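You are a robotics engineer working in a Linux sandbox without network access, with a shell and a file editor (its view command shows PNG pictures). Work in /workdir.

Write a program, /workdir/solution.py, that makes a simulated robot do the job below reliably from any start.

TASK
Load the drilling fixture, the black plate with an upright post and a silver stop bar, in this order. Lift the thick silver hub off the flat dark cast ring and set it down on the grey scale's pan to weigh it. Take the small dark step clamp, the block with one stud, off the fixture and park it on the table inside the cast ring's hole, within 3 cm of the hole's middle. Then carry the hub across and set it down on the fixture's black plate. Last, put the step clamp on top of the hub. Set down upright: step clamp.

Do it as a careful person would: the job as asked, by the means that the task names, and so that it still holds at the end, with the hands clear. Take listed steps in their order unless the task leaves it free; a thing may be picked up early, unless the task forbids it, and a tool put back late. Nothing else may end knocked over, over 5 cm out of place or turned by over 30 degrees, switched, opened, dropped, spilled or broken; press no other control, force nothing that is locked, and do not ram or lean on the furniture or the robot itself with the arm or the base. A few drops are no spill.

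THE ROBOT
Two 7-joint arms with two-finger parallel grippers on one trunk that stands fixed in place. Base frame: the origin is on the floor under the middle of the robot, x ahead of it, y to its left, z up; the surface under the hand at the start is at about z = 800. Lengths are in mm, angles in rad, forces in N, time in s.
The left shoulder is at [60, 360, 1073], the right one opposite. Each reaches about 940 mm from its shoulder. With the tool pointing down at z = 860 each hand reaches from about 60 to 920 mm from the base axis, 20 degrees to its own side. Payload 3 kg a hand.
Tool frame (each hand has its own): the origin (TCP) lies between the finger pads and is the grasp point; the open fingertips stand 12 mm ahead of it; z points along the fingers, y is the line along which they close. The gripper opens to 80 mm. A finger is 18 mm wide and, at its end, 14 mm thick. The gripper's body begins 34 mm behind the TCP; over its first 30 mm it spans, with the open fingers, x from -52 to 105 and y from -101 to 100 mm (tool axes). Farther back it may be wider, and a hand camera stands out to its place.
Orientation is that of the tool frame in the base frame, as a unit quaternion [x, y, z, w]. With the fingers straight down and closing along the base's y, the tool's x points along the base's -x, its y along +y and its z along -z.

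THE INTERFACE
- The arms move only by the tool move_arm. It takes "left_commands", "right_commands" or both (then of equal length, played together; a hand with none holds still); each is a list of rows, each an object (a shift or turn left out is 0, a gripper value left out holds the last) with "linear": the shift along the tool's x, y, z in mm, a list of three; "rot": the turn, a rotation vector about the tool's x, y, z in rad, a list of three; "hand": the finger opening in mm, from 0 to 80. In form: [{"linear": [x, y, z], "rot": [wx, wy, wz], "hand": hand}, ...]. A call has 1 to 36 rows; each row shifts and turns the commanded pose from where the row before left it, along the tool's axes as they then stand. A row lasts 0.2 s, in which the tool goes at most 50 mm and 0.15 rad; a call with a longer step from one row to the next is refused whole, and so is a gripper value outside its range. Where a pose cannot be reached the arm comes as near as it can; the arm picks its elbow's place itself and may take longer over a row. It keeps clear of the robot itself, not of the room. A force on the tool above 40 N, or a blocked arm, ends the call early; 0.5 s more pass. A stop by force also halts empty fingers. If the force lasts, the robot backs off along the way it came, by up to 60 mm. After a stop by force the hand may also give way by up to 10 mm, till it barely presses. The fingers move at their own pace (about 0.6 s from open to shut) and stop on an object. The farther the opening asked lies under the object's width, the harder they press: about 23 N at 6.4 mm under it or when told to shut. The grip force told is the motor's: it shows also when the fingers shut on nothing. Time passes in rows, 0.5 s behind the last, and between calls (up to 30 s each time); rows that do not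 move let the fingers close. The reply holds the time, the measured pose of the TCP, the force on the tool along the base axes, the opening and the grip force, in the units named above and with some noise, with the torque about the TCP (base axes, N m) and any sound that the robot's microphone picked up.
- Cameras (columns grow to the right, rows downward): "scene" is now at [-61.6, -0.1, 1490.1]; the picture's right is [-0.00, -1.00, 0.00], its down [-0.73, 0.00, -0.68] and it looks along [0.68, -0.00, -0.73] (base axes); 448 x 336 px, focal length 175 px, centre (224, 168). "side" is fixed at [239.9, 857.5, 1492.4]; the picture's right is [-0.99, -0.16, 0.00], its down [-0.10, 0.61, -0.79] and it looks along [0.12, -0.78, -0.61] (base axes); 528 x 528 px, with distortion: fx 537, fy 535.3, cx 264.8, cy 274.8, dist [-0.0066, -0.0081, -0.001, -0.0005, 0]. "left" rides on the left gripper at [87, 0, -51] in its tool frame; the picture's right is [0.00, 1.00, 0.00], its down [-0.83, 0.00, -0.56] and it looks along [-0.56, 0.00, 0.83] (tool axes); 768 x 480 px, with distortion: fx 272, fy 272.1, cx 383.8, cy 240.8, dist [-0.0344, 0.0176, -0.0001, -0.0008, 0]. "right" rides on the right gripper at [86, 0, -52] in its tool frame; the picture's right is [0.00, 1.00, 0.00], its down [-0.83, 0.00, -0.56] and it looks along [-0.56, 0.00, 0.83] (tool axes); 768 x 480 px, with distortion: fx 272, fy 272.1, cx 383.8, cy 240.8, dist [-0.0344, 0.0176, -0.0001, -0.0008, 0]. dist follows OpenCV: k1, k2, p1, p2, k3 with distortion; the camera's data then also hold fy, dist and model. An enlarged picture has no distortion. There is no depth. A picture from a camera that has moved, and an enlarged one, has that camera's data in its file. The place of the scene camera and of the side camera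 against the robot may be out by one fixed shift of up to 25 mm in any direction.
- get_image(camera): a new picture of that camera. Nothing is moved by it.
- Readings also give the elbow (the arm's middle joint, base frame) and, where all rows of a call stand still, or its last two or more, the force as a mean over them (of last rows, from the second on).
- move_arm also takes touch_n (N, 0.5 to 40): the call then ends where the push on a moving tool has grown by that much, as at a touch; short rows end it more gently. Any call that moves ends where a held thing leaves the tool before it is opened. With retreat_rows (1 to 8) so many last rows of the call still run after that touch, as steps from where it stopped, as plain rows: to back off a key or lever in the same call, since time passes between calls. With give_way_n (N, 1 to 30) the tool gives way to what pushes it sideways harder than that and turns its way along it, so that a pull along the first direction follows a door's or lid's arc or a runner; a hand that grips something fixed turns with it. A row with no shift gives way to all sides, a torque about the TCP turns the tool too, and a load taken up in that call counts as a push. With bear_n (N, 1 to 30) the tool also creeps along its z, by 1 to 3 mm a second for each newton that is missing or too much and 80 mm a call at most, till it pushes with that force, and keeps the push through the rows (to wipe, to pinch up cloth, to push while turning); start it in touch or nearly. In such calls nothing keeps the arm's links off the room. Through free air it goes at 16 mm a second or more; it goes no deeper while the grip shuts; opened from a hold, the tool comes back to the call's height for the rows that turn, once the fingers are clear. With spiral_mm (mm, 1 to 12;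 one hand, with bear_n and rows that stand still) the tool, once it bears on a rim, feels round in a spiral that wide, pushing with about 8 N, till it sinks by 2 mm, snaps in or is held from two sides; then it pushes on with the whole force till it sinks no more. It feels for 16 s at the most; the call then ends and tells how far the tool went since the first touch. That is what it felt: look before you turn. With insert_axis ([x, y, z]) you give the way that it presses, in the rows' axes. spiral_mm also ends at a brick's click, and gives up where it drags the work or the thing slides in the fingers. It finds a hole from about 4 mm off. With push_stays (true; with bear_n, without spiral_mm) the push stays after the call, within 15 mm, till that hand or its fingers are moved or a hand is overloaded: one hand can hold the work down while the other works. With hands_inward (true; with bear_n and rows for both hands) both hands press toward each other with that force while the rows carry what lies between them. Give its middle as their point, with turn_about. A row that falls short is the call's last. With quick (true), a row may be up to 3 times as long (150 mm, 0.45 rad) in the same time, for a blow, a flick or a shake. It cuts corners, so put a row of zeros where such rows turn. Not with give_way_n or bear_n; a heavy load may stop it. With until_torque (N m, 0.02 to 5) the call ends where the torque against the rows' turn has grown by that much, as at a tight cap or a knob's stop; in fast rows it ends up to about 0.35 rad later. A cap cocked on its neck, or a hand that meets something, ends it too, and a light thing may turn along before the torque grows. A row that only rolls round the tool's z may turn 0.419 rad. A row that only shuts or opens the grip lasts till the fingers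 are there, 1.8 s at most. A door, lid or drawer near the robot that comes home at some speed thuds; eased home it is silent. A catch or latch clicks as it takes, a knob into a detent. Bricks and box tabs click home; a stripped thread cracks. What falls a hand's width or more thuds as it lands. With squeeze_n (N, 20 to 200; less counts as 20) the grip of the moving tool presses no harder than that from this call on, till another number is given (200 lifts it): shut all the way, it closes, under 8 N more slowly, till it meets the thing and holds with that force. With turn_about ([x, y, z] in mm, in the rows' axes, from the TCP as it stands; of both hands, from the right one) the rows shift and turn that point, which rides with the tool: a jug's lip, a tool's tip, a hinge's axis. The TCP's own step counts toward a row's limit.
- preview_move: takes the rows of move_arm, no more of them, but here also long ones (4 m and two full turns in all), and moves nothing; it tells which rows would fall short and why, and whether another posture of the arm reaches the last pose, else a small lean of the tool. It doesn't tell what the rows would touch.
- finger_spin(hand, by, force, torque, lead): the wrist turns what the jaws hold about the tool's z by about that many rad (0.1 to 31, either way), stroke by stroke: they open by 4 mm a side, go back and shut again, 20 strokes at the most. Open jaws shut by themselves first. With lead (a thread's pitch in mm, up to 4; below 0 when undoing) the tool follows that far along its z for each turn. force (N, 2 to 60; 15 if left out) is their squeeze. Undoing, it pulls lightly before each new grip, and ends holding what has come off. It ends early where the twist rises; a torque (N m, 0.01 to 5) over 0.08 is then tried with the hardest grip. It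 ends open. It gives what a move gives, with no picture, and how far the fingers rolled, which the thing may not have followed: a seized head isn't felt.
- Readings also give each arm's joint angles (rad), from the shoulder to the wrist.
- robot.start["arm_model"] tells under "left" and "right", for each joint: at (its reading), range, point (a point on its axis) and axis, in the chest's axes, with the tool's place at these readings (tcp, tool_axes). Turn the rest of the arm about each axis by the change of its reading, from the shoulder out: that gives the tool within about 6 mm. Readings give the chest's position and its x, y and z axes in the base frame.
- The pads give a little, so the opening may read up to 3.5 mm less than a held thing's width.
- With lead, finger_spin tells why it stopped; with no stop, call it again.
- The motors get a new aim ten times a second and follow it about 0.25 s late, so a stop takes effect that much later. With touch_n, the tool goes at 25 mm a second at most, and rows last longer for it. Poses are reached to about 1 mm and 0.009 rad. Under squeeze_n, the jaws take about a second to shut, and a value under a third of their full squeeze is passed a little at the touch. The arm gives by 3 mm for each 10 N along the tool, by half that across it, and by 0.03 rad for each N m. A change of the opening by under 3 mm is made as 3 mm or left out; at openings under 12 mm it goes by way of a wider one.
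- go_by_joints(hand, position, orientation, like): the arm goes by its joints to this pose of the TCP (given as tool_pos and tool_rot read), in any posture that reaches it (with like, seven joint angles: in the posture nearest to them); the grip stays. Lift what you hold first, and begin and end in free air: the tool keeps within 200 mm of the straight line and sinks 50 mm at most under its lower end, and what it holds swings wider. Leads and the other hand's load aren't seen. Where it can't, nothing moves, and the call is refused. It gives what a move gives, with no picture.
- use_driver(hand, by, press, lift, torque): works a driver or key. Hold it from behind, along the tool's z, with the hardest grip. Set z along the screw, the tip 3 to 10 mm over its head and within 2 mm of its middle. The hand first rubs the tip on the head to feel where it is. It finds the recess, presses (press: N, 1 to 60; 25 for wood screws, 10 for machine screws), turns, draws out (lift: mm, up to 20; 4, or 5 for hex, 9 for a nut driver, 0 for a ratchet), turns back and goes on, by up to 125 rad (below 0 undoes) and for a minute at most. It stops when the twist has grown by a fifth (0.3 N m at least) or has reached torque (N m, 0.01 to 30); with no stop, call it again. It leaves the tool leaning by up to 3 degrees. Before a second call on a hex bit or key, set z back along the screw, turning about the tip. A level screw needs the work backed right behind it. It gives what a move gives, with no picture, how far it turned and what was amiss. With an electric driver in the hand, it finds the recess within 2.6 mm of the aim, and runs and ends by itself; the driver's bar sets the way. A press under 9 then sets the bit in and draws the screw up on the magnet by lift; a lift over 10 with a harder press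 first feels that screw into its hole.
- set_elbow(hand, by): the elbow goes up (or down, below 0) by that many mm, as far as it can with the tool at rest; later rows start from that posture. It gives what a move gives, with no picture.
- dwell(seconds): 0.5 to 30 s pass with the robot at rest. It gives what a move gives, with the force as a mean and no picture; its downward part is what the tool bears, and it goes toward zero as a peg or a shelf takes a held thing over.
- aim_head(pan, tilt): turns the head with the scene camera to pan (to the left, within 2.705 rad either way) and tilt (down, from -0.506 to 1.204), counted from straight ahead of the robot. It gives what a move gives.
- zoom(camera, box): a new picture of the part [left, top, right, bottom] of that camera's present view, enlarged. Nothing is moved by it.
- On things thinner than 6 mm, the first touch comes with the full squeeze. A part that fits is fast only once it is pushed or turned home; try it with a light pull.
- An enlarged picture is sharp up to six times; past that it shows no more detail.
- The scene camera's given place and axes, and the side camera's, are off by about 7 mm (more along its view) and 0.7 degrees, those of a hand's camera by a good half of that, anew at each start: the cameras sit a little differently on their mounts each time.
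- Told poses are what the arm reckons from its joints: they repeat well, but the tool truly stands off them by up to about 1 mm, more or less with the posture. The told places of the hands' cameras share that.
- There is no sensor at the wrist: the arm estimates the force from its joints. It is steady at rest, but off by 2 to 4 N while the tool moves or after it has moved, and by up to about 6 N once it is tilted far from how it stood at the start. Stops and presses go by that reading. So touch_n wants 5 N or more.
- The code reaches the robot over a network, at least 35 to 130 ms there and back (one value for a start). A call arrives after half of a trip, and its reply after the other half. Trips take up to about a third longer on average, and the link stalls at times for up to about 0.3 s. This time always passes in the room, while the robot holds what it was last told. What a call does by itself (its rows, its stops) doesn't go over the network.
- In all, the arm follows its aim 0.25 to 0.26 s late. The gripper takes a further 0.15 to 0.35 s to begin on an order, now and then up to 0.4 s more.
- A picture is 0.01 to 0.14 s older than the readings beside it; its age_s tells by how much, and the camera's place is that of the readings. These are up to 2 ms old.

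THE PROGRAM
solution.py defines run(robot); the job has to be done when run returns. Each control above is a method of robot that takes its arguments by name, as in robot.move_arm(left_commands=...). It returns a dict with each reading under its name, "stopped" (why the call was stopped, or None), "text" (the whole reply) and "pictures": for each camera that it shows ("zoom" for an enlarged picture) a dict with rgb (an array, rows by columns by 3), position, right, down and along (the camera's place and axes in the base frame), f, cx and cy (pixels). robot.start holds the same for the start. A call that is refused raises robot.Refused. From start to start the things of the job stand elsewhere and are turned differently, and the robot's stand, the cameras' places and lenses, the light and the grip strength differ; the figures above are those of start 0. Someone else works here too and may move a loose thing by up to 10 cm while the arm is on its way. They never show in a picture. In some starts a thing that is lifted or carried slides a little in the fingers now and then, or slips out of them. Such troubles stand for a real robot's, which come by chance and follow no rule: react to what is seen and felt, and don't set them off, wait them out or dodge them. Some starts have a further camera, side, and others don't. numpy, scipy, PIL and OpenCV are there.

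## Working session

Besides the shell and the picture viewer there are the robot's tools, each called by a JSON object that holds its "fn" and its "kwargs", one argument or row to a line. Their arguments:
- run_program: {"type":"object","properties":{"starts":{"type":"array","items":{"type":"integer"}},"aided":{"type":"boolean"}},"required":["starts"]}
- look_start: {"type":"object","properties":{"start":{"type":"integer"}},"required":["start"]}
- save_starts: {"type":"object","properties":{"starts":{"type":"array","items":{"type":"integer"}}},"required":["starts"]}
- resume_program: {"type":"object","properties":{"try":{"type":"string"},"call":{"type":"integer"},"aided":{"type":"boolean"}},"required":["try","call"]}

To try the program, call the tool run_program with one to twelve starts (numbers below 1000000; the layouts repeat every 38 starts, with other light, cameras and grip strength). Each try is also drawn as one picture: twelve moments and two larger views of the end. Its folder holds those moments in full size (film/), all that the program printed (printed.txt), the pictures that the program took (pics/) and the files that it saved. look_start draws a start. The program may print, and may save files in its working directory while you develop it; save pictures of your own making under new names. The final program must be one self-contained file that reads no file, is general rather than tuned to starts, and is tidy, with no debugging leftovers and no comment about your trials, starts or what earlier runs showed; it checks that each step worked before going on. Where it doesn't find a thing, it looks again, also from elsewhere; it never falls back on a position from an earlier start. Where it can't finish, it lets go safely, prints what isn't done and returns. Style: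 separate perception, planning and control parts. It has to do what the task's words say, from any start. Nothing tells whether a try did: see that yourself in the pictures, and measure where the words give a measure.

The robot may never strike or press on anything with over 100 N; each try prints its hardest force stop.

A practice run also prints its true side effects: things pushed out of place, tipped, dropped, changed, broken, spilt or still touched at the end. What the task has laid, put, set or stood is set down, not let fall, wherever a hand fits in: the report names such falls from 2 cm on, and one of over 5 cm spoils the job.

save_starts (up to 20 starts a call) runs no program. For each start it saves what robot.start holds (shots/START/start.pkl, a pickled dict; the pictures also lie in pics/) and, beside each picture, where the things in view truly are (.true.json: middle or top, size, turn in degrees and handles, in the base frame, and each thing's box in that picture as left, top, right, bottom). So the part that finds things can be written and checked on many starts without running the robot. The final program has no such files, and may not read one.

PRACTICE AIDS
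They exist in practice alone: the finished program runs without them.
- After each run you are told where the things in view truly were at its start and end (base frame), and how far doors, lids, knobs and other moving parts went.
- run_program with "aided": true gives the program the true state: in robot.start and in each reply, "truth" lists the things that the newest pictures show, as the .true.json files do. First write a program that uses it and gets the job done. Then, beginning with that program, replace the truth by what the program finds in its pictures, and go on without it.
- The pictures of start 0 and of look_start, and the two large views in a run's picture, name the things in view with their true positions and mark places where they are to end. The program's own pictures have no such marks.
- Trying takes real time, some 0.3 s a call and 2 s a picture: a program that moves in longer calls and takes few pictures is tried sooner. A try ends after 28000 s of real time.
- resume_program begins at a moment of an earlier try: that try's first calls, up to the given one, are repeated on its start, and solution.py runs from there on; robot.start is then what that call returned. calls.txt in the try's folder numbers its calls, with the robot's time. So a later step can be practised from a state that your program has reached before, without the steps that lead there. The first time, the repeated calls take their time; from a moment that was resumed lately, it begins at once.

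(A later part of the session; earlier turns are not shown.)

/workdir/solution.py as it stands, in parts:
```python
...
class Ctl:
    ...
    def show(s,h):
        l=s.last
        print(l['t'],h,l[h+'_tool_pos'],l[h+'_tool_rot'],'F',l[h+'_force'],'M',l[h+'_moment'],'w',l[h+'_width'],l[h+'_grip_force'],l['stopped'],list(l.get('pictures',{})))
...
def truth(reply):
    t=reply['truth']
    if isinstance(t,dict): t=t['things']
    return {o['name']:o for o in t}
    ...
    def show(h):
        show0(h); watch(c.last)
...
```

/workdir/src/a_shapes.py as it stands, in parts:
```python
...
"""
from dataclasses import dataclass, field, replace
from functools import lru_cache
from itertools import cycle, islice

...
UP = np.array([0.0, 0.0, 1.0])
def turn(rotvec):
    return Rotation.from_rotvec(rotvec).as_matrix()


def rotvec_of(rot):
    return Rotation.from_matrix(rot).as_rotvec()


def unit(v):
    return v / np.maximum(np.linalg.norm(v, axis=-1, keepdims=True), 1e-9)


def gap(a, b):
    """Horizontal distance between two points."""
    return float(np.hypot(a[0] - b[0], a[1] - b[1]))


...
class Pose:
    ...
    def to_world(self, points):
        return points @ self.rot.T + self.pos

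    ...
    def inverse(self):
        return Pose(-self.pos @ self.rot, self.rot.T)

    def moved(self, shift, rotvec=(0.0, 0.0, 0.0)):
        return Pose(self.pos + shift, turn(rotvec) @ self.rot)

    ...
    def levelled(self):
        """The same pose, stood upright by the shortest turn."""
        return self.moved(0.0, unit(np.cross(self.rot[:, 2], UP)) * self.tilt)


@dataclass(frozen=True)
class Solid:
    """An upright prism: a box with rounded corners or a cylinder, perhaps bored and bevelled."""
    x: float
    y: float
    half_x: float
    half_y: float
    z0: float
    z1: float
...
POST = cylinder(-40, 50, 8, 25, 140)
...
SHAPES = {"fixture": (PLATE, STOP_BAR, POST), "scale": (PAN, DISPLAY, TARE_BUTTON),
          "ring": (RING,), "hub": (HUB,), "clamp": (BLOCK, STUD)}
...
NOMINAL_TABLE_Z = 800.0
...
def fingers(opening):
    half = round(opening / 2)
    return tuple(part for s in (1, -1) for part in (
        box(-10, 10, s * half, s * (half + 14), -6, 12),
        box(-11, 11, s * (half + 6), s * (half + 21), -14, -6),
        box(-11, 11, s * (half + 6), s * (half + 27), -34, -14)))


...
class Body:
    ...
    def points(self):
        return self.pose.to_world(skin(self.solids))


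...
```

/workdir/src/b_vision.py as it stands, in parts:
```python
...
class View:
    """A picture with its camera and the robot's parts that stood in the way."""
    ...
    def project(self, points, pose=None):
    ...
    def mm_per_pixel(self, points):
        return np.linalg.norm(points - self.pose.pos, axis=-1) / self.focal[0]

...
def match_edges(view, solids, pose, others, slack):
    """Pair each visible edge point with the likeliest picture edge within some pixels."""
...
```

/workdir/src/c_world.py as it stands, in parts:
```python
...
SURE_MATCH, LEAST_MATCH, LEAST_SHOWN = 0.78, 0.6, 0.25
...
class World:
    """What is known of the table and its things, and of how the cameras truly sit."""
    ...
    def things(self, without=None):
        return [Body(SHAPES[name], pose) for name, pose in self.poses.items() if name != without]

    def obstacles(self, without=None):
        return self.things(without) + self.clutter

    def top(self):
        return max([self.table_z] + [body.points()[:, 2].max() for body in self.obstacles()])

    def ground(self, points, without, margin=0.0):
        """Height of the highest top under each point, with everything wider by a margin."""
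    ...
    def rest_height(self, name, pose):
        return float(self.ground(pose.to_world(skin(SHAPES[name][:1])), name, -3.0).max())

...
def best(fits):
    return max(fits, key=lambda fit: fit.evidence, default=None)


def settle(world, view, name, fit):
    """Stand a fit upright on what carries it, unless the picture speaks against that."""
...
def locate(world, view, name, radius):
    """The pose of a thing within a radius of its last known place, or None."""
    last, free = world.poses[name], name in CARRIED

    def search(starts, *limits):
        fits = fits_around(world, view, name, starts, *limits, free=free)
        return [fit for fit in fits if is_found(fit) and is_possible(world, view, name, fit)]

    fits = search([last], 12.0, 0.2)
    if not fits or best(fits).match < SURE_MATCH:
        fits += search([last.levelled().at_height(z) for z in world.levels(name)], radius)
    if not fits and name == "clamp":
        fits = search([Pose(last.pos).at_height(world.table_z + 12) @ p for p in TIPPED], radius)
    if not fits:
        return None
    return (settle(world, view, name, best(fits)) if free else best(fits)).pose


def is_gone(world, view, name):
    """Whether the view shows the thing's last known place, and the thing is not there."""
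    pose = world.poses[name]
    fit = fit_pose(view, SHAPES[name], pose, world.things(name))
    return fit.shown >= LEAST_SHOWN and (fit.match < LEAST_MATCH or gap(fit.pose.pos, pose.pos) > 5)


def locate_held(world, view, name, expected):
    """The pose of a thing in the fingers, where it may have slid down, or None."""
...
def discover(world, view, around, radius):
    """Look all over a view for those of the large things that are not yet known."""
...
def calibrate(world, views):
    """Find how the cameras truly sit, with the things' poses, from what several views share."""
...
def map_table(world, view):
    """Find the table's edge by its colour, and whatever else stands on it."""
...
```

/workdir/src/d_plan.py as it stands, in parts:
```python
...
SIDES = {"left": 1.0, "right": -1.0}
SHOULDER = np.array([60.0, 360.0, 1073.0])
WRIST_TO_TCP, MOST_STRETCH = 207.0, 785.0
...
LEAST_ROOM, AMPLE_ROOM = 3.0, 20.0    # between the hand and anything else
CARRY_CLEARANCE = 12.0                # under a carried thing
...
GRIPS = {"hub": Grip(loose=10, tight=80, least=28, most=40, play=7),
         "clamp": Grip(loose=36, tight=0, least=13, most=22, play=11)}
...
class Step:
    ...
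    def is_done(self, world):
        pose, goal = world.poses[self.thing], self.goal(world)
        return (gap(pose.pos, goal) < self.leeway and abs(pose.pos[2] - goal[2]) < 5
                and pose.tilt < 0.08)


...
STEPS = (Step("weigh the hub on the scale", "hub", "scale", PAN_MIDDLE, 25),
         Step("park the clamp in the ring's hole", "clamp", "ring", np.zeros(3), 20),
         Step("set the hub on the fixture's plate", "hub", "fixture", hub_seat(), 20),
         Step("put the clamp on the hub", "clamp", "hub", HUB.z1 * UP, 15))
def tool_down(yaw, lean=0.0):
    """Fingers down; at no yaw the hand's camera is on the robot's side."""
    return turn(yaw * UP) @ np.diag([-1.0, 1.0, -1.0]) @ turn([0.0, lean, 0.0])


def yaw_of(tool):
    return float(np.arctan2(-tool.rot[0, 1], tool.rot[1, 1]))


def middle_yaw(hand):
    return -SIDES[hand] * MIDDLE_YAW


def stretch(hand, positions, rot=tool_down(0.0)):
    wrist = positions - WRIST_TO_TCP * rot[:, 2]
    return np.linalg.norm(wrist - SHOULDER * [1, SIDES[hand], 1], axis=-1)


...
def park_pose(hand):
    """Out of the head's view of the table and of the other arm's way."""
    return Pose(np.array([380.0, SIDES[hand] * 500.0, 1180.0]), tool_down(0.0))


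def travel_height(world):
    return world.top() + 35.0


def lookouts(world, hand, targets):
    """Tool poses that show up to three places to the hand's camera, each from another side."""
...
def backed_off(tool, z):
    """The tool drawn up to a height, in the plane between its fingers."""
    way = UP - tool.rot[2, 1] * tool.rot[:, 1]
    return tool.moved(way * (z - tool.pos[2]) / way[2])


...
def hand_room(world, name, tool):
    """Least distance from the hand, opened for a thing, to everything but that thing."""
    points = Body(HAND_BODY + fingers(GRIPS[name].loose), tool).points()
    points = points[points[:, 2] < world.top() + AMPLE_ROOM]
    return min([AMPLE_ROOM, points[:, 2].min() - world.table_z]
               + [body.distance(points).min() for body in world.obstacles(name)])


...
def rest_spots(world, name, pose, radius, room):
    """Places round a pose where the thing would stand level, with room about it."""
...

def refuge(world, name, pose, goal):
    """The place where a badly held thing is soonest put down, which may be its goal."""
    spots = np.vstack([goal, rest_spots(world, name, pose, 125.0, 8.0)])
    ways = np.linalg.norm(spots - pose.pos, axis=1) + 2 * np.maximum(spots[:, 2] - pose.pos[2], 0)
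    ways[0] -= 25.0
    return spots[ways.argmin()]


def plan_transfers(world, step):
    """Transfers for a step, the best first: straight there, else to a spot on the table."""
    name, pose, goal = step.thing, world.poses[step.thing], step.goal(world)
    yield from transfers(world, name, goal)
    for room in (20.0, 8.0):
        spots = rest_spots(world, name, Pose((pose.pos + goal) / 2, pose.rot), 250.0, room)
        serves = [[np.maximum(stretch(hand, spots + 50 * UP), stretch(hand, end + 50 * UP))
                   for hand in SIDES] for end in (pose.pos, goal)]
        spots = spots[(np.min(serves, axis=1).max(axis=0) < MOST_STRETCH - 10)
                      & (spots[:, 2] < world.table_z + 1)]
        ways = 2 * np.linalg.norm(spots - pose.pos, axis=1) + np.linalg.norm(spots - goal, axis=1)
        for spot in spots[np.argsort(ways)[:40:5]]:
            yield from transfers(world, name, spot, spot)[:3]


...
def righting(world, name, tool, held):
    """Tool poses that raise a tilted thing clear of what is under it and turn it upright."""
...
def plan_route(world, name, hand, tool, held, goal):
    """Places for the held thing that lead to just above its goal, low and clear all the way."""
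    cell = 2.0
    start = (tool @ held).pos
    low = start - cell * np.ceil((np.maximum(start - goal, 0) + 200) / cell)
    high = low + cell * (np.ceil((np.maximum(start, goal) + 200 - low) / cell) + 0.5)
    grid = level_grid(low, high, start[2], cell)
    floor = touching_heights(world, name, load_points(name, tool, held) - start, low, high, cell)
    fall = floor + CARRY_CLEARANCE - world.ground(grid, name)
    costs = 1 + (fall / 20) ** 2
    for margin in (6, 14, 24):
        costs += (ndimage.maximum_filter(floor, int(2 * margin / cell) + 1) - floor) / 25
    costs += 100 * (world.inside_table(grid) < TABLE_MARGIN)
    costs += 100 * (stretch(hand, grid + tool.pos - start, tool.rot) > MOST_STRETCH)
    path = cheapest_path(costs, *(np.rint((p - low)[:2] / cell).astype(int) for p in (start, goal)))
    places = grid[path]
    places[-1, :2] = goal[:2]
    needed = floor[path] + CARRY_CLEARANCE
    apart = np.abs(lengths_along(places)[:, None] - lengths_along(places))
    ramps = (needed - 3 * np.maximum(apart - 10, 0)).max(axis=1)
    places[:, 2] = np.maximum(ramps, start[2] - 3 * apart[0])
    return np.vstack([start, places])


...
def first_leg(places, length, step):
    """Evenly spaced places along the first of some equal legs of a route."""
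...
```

View /workdir/m1.png

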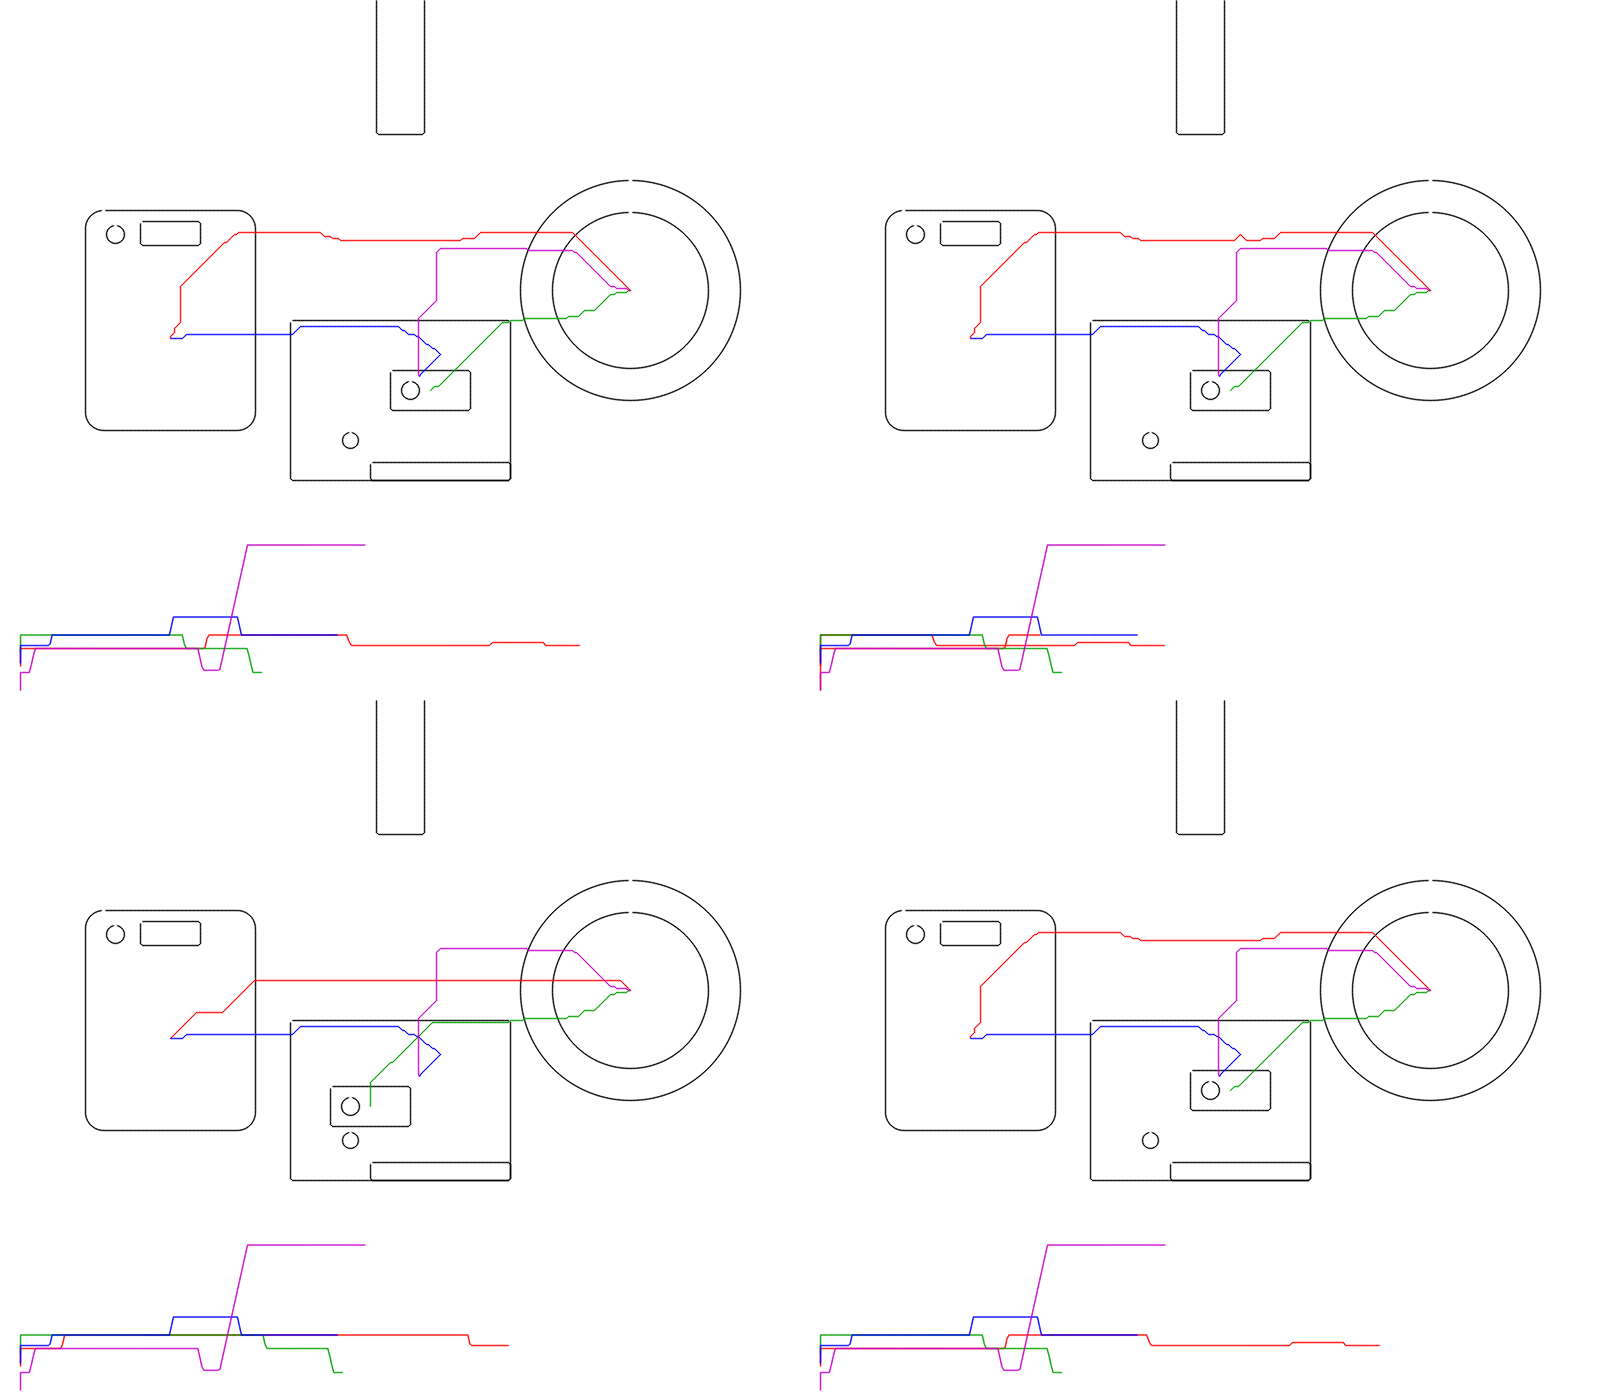

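```bash
cd /workdir && python - <<'EOF'
p='/workdir/src/d_plan.py'; s=open(p).read()
old=s[s.index('    fall = floor + CARRY_CLEARANCE'):s.index('    costs += 100 * (world.inside')]
new='''    near = [ndimage.maximum_filter(floor, int(2 * margin / cell) + 1) for margin in (6, 12, 24)]
    floor = np.where(near[1] - floor < 26, near[1], floor)
    fall = floor + CARRY_CLEARANCE - world.ground(grid, name)
    costs = 1 + (fall / 20) ** 2 + sum(np.maximum(top - floor, 0) for top in near) / 25
'''
s=s.replace(old,new)
s=s.replace("needed = floor[path] + CARRY_CLEARANCE","needed = ndimage.grey_closing(floor[path], 25, mode=\"nearest\") + CARRY_CLEARANCE")
open(p,'w').write(s)
EOF
cat > src/e_control.py <<'EOF'
# =============================================================================================
# Control: the robot's arms and cameras
# =============================================================================================

MOST_ROWS = 36
FLYING_STEP, CARRYING_STEP, FEELING_STEP = 42.0, 14.0, 2.5    # mm a row
TURNING_STEP = 0.13                                           # rad a row


class Rig:
    """Moves and pictures in terms of poses in the base frame."""

    def __init__(self, robot, mount_errors):
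        self.robot, self.mount_errors = robot, mount_errors
        self.readings = dict(robot.start)
        self.head_view = None

    def call(self, control, **arguments):
        reply = getattr(self.robot, control)(**arguments)
        self.readings.update(reply)
        return reply

    def tool(self, hand):
        return Pose(np.array(self.readings[f"{hand}_tool_pos"], float),
                    Rotation.from_quat(self.readings[f"{hand}_tool_rot"]).as_matrix())

    def opening(self, hand):
        return self.readings[f"{hand}_width"]

    def upward_force(self, hand):
        return self.readings[f"{hand}_force"][2]

    def rows(self, hand, targets, step):
        """Rows that lead through some poses; the wrist turns within its travel."""
        middle = tool_down(middle_yaw(hand))
        poses = [self.tool(hand)]
        for target in targets:
            start = poses[-1]
            first, last = (rotvec_of(middle.T @ pose.rot) for pose in (start, target))
            count = max(np.linalg.norm(target.pos - start.pos) / step,
                        np.linalg.norm(last - first) / TURNING_STEP)
            poses += [Pose(start.pos + share * (target.pos - start.pos),
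                           middle @ turn(first + share * (last - first)))
                      for share in np.linspace(0, 1, int(count) + 2)[1:]]
        changes = [before.inverse() @ after for before, after in zip(poses, poses[1:])]
        return [{"linear": c.pos.tolist(), "rot": rotvec_of(c.rot).tolist()} for c in changes]

    def move(self, hand, targets, step, opening=None, **guards):
        """Go through some poses; returns why the move was stopped, or None."""
        rows = self.rows(hand, targets, step)
        if opening is not None:
            rows[0]["hand"] = opening
        for k in range(0, len(rows), MOST_ROWS):
            reply = self.call("move_arm", **{f"{hand}_commands": rows[k:k + MOST_ROWS]}, **guards)
            if reply["stopped"]:
                return reply["stopped"]
        return None

    def set_fingers(self, hand, opening):
        self.call("move_arm", **{f"{hand}_commands": [{"hand": opening}]})

    def can_follow(self, hand, targets):
        rows = self.rows(hand, targets, 400.0)
        rows = [row for k in range(0, len(rows), MOST_ROWS) for row in rows[k:k + MOST_ROWS]]
        reply = self.robot.preview_move(**{f"{hand}_commands": rows[:MOST_ROWS]})
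        return "fall short" not in reply["text"]

    def blockers(self):
        parts = []
        for hand, side in SIDES.items():
            tool, elbow = self.tool(hand), np.array(self.readings[f"{hand}_elbow"], float)
            parts += [Body(HAND_BODY + fingers(self.opening(hand)), tool),
                      rod(tool.to_world(-WRIST_TO_TCP * UP), elbow, 70.0),
                      rod(elbow, SHOULDER * [1, side, 1], 70.0)]
        return parts

    def look(self, camera):
        picture = self.call("get_image", camera=camera)["pictures"][camera]
        return View(camera, picture, self.blockers(), self.mount_errors)

    def aim_head(self, pan, tilt):
        self.call("aim_head", pan=pan, tilt=tilt)
        self.head_view = self.look("scene")

    def look_from_head(self, point, width):
        """An enlarged picture of a field so wide round a point."""
        size = self.head_view.size
        half = size / 2 * min(width / self.head_view.mm_per_pixel(point) / size[0], 1.0)
        middle = np.clip(self.head_view.project(point), half, size - half)
        corners = [int(round(c)) for c in (*(middle - half), *(middle + half))]
        picture = self.call("zoom", camera="scene", box=corners)["pictures"]["zoom"]
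        return View("scene", picture, self.blockers(), self.mount_errors)


# =============================================================================================
# Control: the job
# =============================================================================================

WORK_AREA = np.array([580.0, 0.0, NOMINAL_TABLE_Z])
HEAD_TILT = 0.86
SEARCH_RADIUS = 150.0
ATTEMPTS = 8
LEG, MOST_LEGS = 130.0, 24            # a carried thing is looked at after each leg


class Mishap(Exception):
    """Something did not go as planned; the step may be tried again."""


class Stuck(Exception):
    """The job cannot go on."""


class Job:
    def __init__(self, robot):
        self.world = World()
        self.rig = Rig(robot, self.world.mount_errors)
        self.grasped = None           # hand and thing, from closing the grip till its release

    # ---- Free moves ----

    def rise(self, hand):
        tool, z = self.rig.tool(hand), max(travel_height(self.world), NOMINAL_TABLE_Z + 175)
        if tool.pos[2] < z - 5 and self.rig.move(hand, [backed_off(tool, z)], 20.0):
            raise Mishap("the hand caught on something as it rose")

    def park(self, hand):
        if np.linalg.norm(self.rig.tool(hand).pos - park_pose(hand).pos) > 20:
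            self.rise(hand)
            if self.rig.move(hand, [park_pose(hand)], FLYING_STEP):
                raise Mishap("the arm was stopped on its way aside")

    def park_both(self):
        for hand in sorted(SIDES, key=lambda h: -SIDES[h] * self.rig.tool(h).pos[1]):
            self.park(hand)

    def fly(self, hand, target, opening):
        """Bring one hand to a pose above all things, with the other out of its way."""
        self.park(next(other for other in SIDES if other != hand))
        self.rise(hand)
        if self.rig.move(hand, [target], FLYING_STEP, opening):
            raise Mishap("the arm was stopped on its way")

    def descend(self, hand, target):
        if self.rig.move(hand, [target], 10.0, touch_n=10):
            raise Mishap("the hand touched something on its way down")
        if np.linalg.norm(self.rig.tool(hand).pos - target.pos) > 5:
            raise Mishap("the hand fell short of its aim")

    # ---- Looking ----

    def survey(self):
        """Find all the things, and from them how the cameras sit."""
        world, rig = self.world, self.rig
        self.park_both()
        for pan, side, width in ((0.0, 0, 1150), (0.0, -280, 750), (0.0, 280, 750),
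                                 (-0.5, -450, 1150), (0.5, 450, 1150)):
            rig.aim_head(pan, HEAD_TILT)
            views = [rig.look_from_head(WORK_AREA + [0, side, 0], width)]
            discover(world, views[0], WORK_AREA + [0, side, 0], 0.45 * width)
            if len(world.poses) == 4:
                break
        else:
            missing = sorted(set(SHAPES) - set(world.poses) - {"clamp"})
            raise Stuck("could not find the " + " or the ".join(missing))
        fixture = world.poses["fixture"].pos
        for hand in SIDES:
            nearer = min((world.poses[name].pos for name in ("scale", "hub")),
                         key=lambda place: stretch(hand, place))
            for tool in lookouts(world, hand, [fixture, nearer, (fixture + nearer) / 2]):
                self.fly(hand, tool, 10)
                views.append(rig.look(hand))
        if calibrate(world, views) != set(world.mount_errors):
            raise Stuck("the cameras do not agree on where the things are")
        world.poses["clamp"] = world.poses["fixture"].moved(PLATE.z1 * UP)
        self.find("clamp", [view for view in views if view.camera != "scene"][::3])
        self.park_both()
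        rig.aim_head(0.0, HEAD_TILT)

    def other_views(self, name):
        """Pictures of a thing's surroundings from elsewhere, each with how far to search it."""
        place = self.world.poses[name].pos
        self.park_both()
        yield self.rig.look_from_head(place, 500.0), SEARCH_RADIUS
        hand = min(SIDES, key=lambda hand: stretch(hand, place))
        for tool in lookouts(self.world, hand, [place]):
            self.fly(hand, tool, 10)
            yield self.rig.look(hand), SEARCH_RADIUS
        self.park_both()
        for shift in ((0, -250, 0), (0, 250, 0)):
            yield self.rig.look_from_head(place + shift, 700.0), 3 * SEARCH_RADIUS

    def find(self, name, views):
        """Bring a thing's pose up to date from these views, or failing them from elsewhere."""
        for view, radius in chain(((view, SEARCH_RADIUS) for view in views),
                                  self.other_views(name)):
            pose = locate(self.world, view, name, radius)
            if pose is not None:
                self.world.poses[name] = pose
                return
        raise Stuck(f"could not find the {name}")

    def review(self):
        """With the arms aside, see that all is where it was, and map what else is about."""
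        self.park_both()
        middle = np.mean([pose.pos for pose in self.world.poses.values()], axis=0)
        view = self.rig.look_from_head(middle + [60, 0, 0], 1000.0)
        for name in self.world.poses:
            if is_gone(self.world, view, name):
                self.find(name, [])
        map_table(self.world, view)

    def watch_support(self, view, name):
        """While carrying: follow the support if it has been moved."""
        if is_gone(self.world, view, name):
            pose = locate(self.world, view, name, SEARCH_RADIUS)
            if pose is None:
                view = self.rig.look_from_head(self.world.poses[name].pos, 600.0)
                pose = locate(self.world, view, name, SEARCH_RADIUS)
            if pose is None and is_gone(self.world, view, name):
                return False
            self.world.poses[name] = pose or self.world.poses[name]
        return True

    # ---- Handling ----

    def choose(self, step):
        """The best transfer that the arm can make."""
        z = travel_height(self.world)
        for transfer in islice(plan_transfers(self.world, step), 40):
            pick = self.world.poses[step.thing] @ transfer.hold
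            if self.rig.can_follow(transfer.hand, [backed_off(pick, z), pick, transfer.place]):
                return transfer
        raise Stuck(f"found no way to take hold of the {step.thing} and bring it there")

    def is_holding(self):
        hand, name = self.grasped
        return GRIPS[name].least < self.rig.opening(hand) < GRIPS[name].most

    def pick(self, name, transfer):
        """Close in on a thing, looking from far and from near, and take hold of it."""
        world, hand = self.world, transfer.hand
        aim = world.poses[name] @ transfer.hold
        self.fly(hand, backed_off(aim, travel_height(world)), GRIPS[name].loose)
        for height, leeway in ((45.0, 12.0), (0.0, 4.0)):
            before, view = world.poses[name], self.rig.look(hand)
            self.find(name, [view])
            if SHAPES[name][0].is_round:
                world.poses[name] = world.poses[name].spun_like(before)
            aim = world.poses[name] @ transfer.hold
            if (shift_of(name, before, world.poses[name]) > leeway
                    or gap(self.rig.tool(hand).pos, aim.pos) > 60
                    or hand_room(world, name, aim) < LEAST_ROOM / 2):
                raise Mishap(f"the {name} is not where it was")
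            over = backed_off(aim, self.rig.tool(hand).pos[2])
            self.rig.move(hand, [over], CARRYING_STEP)
            self.descend(hand, backed_off(aim, aim.pos[2] + height))
        self.grasped = hand, name
        self.rig.set_fingers(hand, GRIPS[name].tight)
        if not self.is_holding():
            raise Mishap(f"the fingers missed the {name}")

    def carry(self, step, transfer):
        """Bring the held thing low over the table to just above where it is to stand.

        A thing that has slid far in the fingers, or has met something, goes to the nearest
        place where it can stand instead. Returns that place.
        """
        world, rig, (hand, name) = self.world, self.rig, self.grasped
        spot, in_trouble = transfer.spot, False
        held = taken = transfer.hold.inverse()
        targets = [rig.tool(hand).moved(CARRY_CLEARANCE * UP)]
        for _ in range(MOST_LEGS):
            stopped = rig.move(hand, targets, CARRYING_STEP)
            if not self.is_holding():
                world.poses[name] = rig.tool(hand) @ held
                raise Mishap(f"the {name} slipped out of the fingers")
            view, tool = rig.look(hand), rig.tool(hand)
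            thing = world.poses[name] = locate_held(world, view, name, tool @ held) or tool @ held
            held = tool.inverse() @ thing
            slid = np.linalg.norm((held @ transfer.hold).pos) > GRIPS[name].play
            astray = spot is None and not self.watch_support(view, step.support)
            goal = step.goal(world) if spot is None else spot
            if (slid or stopped or astray) and not in_trouble:
                in_trouble, goal = True, refuge(world, name, thing, None if astray else goal)
                spot = goal
            if thing.tilt > 0.1:
                targets = righting(world, name, tool, held)
            elif gap(thing.pos, goal) > 2.5:
                route = plan_route(world, name, hand, tool, held, goal)
                targets = [tool.moved(p - thing.pos) for p in first_leg(route, LEG, CARRYING_STEP)]
            else:
                return goal
        raise Mishap(f"the {name} did not get to its place")

    def lower(self, depth):
        """Lower the held thing by about so much, till something bears it."""
        hand, _ = self.grasped
        start, force = self.rig.tool(hand), self.rig.upward_force(hand)
        sag = 0.3 * max(-force, 0.0)
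        if depth > 25:
            self.rig.move(hand, [start.moved((10 - depth) * UP)], 10.0, touch_n=8)
        for beyond in (4.0, 8.0, 12.0):
            stopped = self.rig.move(hand, [start.moved(-(depth + sag + beyond) * UP)],
                                    FEELING_STEP, touch_n=8)
            if stopped or self.rig.upward_force(hand) > force + 15:
                break
        return start.pos[2] - self.rig.tool(hand).pos[2]

    def set_down(self, goal):
        hand, name = self.grasped
        start = self.world.poses[name]
        depth = start.pos[2] - goal[2]
        sunk = self.lower(depth)
        self.world.poses[name] = start.moved(-sunk * UP)
        if not self.is_holding():
            raise Mishap(f"the {name} slipped out of the fingers")
        if abs(sunk - depth) > 6:
            raise Mishap(f"the {name} came to rest at another height than its place's")
        self.release()

    def release(self):
        hand, name = self.grasped
        self.rig.set_fingers(hand, GRIPS[name].loose)
        self.grasped = None
        self.rise(hand)

    def let_go(self):
        """Put down whatever is held where it is, and take the hands up."""
        if self.grasped:
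            name = self.grasped[1]
            if self.is_holding():
                pose = self.world.poses[name]
                self.lower(max(pose.pos[2] - self.world.rest_height(name, pose), 0.0))
            self.release()
        for hand in SIDES:
            self.rise(hand)

    # ---- The steps ----

    def work(self, step):
        """Do one step; it counts once the thing has been set down and is seen in its place."""
        self.review()
        for _ in range(ATTEMPTS):
            transfer = self.choose(step)
            try:
                self.pick(step.thing, transfer)
                self.set_down(self.carry(step, transfer))
                self.find(step.thing, [self.rig.look(transfer.hand)])
                if step.is_done(self.world):
                    return
            except Mishap as mishap:
                print(f"{step.words}: {mishap}")
                self.let_go()
                self.find(step.thing, [self.rig.look(transfer.hand)])
        raise Stuck(f"too many attempts to {step.words}")


def run(robot):
    job, todo = Job(robot), list(STEPS)
    try:
        job.survey()
        while todo:
            job.work(todo[0])
            print("done:", todo.pop(0).words)
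        job.review()
        todo = [step for step in STEPS[-2:] if not step.is_done(job.world)]
    except (Stuck, Mishap, robot.Refused) as reason:
        print("giving up:", reason)
        with suppress(Mishap, robot.Refused):
            job.let_go()
            job.park_both()
    for step in todo:
        print("not done:", step.words)
EOF
```

```text
(no output)
```

```bash
cd /workdir && python - <<'EOF'
def sub(p,pairs):
    s=open(p).read()
    for a,b in pairs:
        if isinstance(a,tuple):
            i=s.index(a[0]); j=s.index(a[1],i); s=s[:i]+b+s[j:]
        else:
            assert a in s,(p,a); s=s.replace(a,b)
    open(p,'w').write(s)
open('dev/sub.py','w').write('''def sub(p,pairs):
    s=open(p).read()
    for a,b in pairs:
        if isinstance(a,tuple):
            i=s.index(a[0]); j=s.index(a[1],i); s=s[:i]+b+s[j:]
        else:
            assert a in s,(p,a); s=s.replace(a,b)
    open(p,'w').write(s)
''')
sub('src/a_shapes.py',[('from dataclasses','from contextlib import suppress\nfrom dataclasses'),('import cycle, islice','import chain, cycle, islice'),
('''        return self.moved(0.0, unit(np.cross(self.rot[:, 2], UP)) * self.tilt)
''','''        return self.moved(0.0, unit(np.cross(self.rot[:, 2], UP)) * self.tilt)

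    def unspun(self):
        """The same place and axis, without any spin about that axis."""
        return Pose(self.pos, self.rot @ self.levelled().rot.T)

    def distance_to(self, other):
        """About the farthest that a point near the origin goes from one pose to the other."""
        return float(np.linalg.norm(other.pos - self.pos)
                     + 30 * np.linalg.norm(rotvec_of(self.rot.T @ other.rot)))
''')])
sub('src/c_world.py',[
('''        return max([self.table_z] + [body.points()[:, 2].max() for body in self.obstacles()])''','''        return max([self.table_z + POST.z1] + [b.points()[:, 2].max() for b in self.obstacles()])'''),
('''    return (settle(world, view, name, best(fits)) if free else best(fits)).pose
''','''    pose = (settle(world, view, name, best(fits)) if free else best(fits)).pose
    return pose.unspun() if SHAPES[name][0].is_round else pose
'''),
('''    return fit.shown >= LEAST_SHOWN and (fit.match < LEAST_MATCH or gap(fit.pose.pos, pose.pos) > 5)
''','''    shifted = gap(fit.pose.pos, pose.pos) > 3 + 0.006 * np.linalg.norm(pose.pos - view.pose.pos)
    return fit.shown >= LEAST_SHOWN and (fit.match < LEAST_MATCH or shifted)
''')])
sub('src/d_plan.py',[(('def refuge','def plan_transfers'),'''def refuge(world, name, pose, goals):
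    """The place where a badly held thing is soonest put down; a goal nearby is preferred."""
    spots = np.vstack([*goals, rest_spots(world, name, pose, 125.0, 8.0)])
    ways = np.linalg.norm(spots - pose.pos, axis=1) + 2 * np.maximum(spots[:, 2] - pose.pos[2], 0)
    ways[:len(goals)] -= 25.0
    return spots[ways.argmin()]


''')])
sub('src/e_control.py',[
('def rows(self, hand, targets, step):','def rows(self, hand, targets, step, turning=TURNING_STEP):'),
('np.linalg.norm(last - first) / TURNING_STEP','np.linalg.norm(last - first) / turning'),
(('        rows = self.rows(hand, targets, 400.0)','        return "fall short"'),'''        reply = self.robot.preview_move(**{f"{hand}_commands": self.rows(hand, targets, 200, 0.5)})
'''),
('max(travel_height(self.world), NOMINAL_TABLE_Z + 175)','travel_height(self.world)'),
('''    def fly(self, hand, target, opening):
        """Bring one hand to a pose above all things, with the other out of its way."""
        self.park(next(other for other in SIDES if other != hand))
''','''    def make_way_for(self, hand):
        self.park(next(other for other in SIDES if other != hand))

    def fly(self, hand, target, opening):
        """Bring one hand to a pose above all things."""
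        self.make_way_for(hand)
'''),
('''        if self.rig.move(hand, [target], 10.0, touch_n=10):''','''        above = backed_off(target, self.rig.tool(hand).pos[2])
        if self.rig.move(hand, [above, target], 10.0, touch_n=10):'''),
('''        self.park_both()
        rig.aim_head(0.0, HEAD_TILT)
''',''),
('''            if self.rig.can_follow(''','''            self.make_way_for(transfer.hand)
            if self.rig.can_follow('''),
(('        for height, leeway in ((45.0','        self.grasped = hand, name'),'''        for height, leeway in ((45.0, 12.0), (0.0, 5.0)):
            pose = locate(world, self.rig.look(hand), name, SEARCH_RADIUS)
            if pose is None:
                raise Mishap(f"the {name} is not in sight")
            world.poses[name], shift = pose, world.poses[name].distance_to(pose)
            aim = pose @ transfer.hold
            if shift > leeway or hand_room(world, name, aim) < LEAST_ROOM / 2:
                raise Mishap(f"the {name} is not where it was")
            self.descend(hand, backed_off(aim, aim.pos[2] + height))
'''),
('        held = taken = transfer.hold.inverse()\n','        held = rig.tool(hand).inverse() @ world.poses[name]\n'),
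('''                in_trouble, goal = True, refuge(world, name, thing, None if astray else goal)
                spot = goal
''','''                goal = spot = refuge(world, name, thing, [] if astray else [goal])
                in_trouble = True
'''),
(('    def set_down(self, goal):','    def release(self):'),'''    def deliver(self, step, transfer):
        """Carry the held thing, and let go only once it stands at the height of its place."""
        name = step.thing
        for _ in range(3):
            goal, start = self.carry(step, transfer), self.world.poses[name]
            self.world.poses[name] = start.moved(-self.lower(start.pos[2] - goal[2]) * UP)
            if not self.is_holding():
                raise Mishap(f"the {name} slipped out of the fingers")
            if abs(self.world.poses[name].pos[2] - goal[2]) < 6:
                return self.release()
        raise Mishap(f"something is in the {name}'s place")

'''),
('self.set_down(self.carry(step, transfer))','self.deliver(step, transfer)'),
('''        """Lower the held thing by about so much, till something bears it."""''','''        """Lower the held thing by about so much, till something bears it; returns how far."""'''),
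])
EOF
cat > dev/wrap.py <<'EOF'


# ---- dev wrapper ----
_run=run
def run(robot):
    import sys,pickle,time,traceback,builtins
    np.set_printoptions(precision=1,suppress=True,linewidth=200)
    log=open('log.txt','w'); rec=[]; truth={}; T0=time.time(); J=[None]; now=[0]
    NAMES={'drilling fixture':'fixture','parts scale':'scale','cast ring blank':'ring','aluminium hub':'hub','step clamp':'clamp','spare chuck jaw':'jaw'}
    HH={'fixture':70,'scale':9,'ring':8,'hub':30,'clamp':25,'jaw':20}
    def L(*a): builtins.print('%6.1f'%now[0],*a,file=log,flush=True)
    def watch(r):
        t=r.get('truth')
        if t is None: return
        for o in (t['things'] if isinstance(t,dict) else t):
            k=NAMES.get(o['name'])
            if k:
                v=(np.array(o['centre'])-HH[k]*UP,o['yaw'],o['tilt'])
                if k not in truth or np.linalg.norm(v[0]-truth[k][0])>1.5 or abs(v[1]-truth[k][1])>2 or abs(v[2]-truth[k][2])>1: L('      >>',k,v)
                truth[k]=v
    def err(k,p):
        if p is None: return 'None'
        if k not in truth: return str(p.pos)
        yaw=np.degrees(np.arctan2(p.rot[1,0],p.rot[0,0]))+90-truth[k][1]
        return 'err%s yaw%.1f tilt%.1f/%d'%(p.pos-truth[k][0],(yaw+180)%360-180 if k not in('hub','ring') else 0,np.degrees(p.tilt),truth[k][2])
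    class W:
        start=robot.start; Refused=robot.Refused
        def __getattr__(s,n):
            def f(**kw):
                r=getattr(robot,n)(**kw); now[0]=r.get('t',now[0])
                if n=='move_arm':
                    h='left' if 'left_commands' in kw else 'right'
                    L('  move',h,len(kw[h+'_commands']),r[h+'_tool_pos'],'F',r[h+'_force'],'w',r[h+'_width'],r[h+'_grip_force'],kw.get('touch_n',''),r['stopped'] or '')
                elif n=='preview_move':
                    if 'fall short' in r['text']: L('  preview',r['text'][:300])
                else: L('  '+n,kw)
                watch(r)
                if r.get('pictures'):
                    w=J[0].world
                    rec.append(dict(t=now[0],call=n,kw=kw,reply={k:v for k,v in r.items() if k not in('text','truth')},truth=dict(truth),errs=dict(w.mount_errors),table_z=w.table_z,poses={k:(p.pos,p.rot) for k,p in w.poses.items()},grasped=J[0].grasped))
                    L('    pic',len(rec)-1)
                return r
            return f
    G=globals()
    def wrapf(n,show):
        f=G[n]
        def g(*a,**k):
            t=time.process_time(); r=f(*a,**k); s=show(r,*a)
            if s: L('   ',n,s,'%.1fs'%(time.process_time()-t))
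            return r
        G[n]=g
    def q(w,v,n,p):
        if p is None: return ''
        f=match_edges(v,SHAPES[n],p,w.things(n),1.2); return 'm%.2f s%.2f'%(f.match,f.shown)
    wrapf('locate',lambda r,w,v,n,*a:'%s %s %s %s'%(v.camera,n,err(n,r),q(w,v,n,r)))
    wrapf('locate_held',lambda r,w,v,n,e:'%s %s %s change%s'%(n,err(n,r),q(w,v,n,r),None if r is None else r.pos-e.pos))
    wrapf('is_gone',lambda r,w,v,n:'%s %s %s %s'%(v.camera,n,r,q(w,v,n,w.poses[n])))
    wrapf('discover',lambda r,w,*a:' '.join(k+err(k,p) for k,p in w.poses.items()))
    wrapf('calibrate',lambda r,w,*a:' '.join(k+' '+err(k,p) for k,p in w.poses.items()))
    wrapf('map_table',lambda r,w,*a:str([(b.pose.pos[:2]-w.poses['fixture'].pos[:2],round(b.solids[0].half_x),round(b.solids[0].half_y)) for b in w.clutter]))
    wrapf('refuge',lambda r,*a:str(r))
    wrapf('righting',lambda r,*a:str(r[-1].pos))
    i0=Job.__init__
    def init(s,r): J[0]=s; i0(s,r)
    Job.__init__=init
    c0=Job.choose
    def choose(s,st):
        t=c0(s,st); p=s.world.poses[st.thing]@t.hold
        L('CHOOSE',st.words,t.hand,'yaw %.2f lean %.2f room %.1f'%(yaw_of(p),np.arcsin(p.rot[2,0]),hand_room(s.world,st.thing,p)),t.spot); return t
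    Job.choose=choose
    def P(*a): L('PRINT',*a); builtins.print(*a)
    G['print']=P
    watch(robot.start)
    try: _run(W())
    except Exception: L(traceback.format_exc()); builtins.print(traceback.format_exc()[-900:])
    finally:
        builtins.print('sim %.0fs real %.0fs cpu %.0fs pics %d'%(now[0],time.time()-T0,time.process_time(),len(rec)))
        pickle.dump(rec,open('rec.pkl','wb'))
EOF
cat > dev/build.sh <<'EOF'
#!/bin/bash
cd /workdir; cat src/*.py > solution.py; [ "$1" = dev ] && cat dev/wrap.py >> solution.py; wc -l solution.py; python -c "exec(open('solution.py').read())"
EOF
chmod +x dev/build.sh; dev/build.sh dev; df -h /workdir | tail -1; du -sh runs
```

```text
1400 solution.py
/dev/vda        252G  2.5G   79G   4% /
933M	runs
```

{"fn": "run_program", "kwargs": {
  "starts": [19],
  "aided": true
}}

```text
start 19: the program ran to its end; ended at 233 s after 107 calls; force stops 0; side effects: none; picture: runs/011_start19/film.png
truly, at the start (base frame, mm): aluminium hub middle [600.0, -214.0, 846.0], turned 90.0 degrees; parts scale pan top [552.0, 246.0, 818.0], turned 90.0 degrees; step clamp middle [500.0, -14.0, 850.0], turned 90.0 degrees; long wooden table top [650.0, -25.0, 800.0], turned 90.0 degrees; drilling fixture middle [490.0, 16.0, 870.0], turned 90.0 degrees; parts scale middle [570.0, 246.0, 809.0], turned 90.0 degrees; parts scale tare button middle [656.0, 301.0, 819.0], slid to -0.0 (shut 0.0, open 2.0); cast ring blank middle [600.0, -214.0, 808.0], turned 90.0 degrees; spare chuck jaw middle [800.0, 16.0, 820.0], turned 90.0 degrees
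truly, at the end (base frame, mm): aluminium hub middle [516.0, -2.0, 855.0], turned 90.0 degrees; parts scale pan top [552.0, 246.0, 818.0], turned 90.0 degrees; step clamp middle [515.0, -2.0, 910.0], turned 89.0 degrees; long wooden table top [650.0, -25.0, 800.0], turned 90.0 degrees; drilling fixture middle [490.0, 16.0, 870.0], turned 90.0 degrees
truly, parts that move: parts scale tare button slides from 0 (shut) to 2 (open) mm: -0 at the start, -0 to -0 on the way, -0 at the end
done: weigh the hub on the scale
done: park the clamp in the ring's hole
done: set the hub on the fixture's plate
done: put the clamp on the hub
sim 233s real 288s cpu 58s pics 42
```

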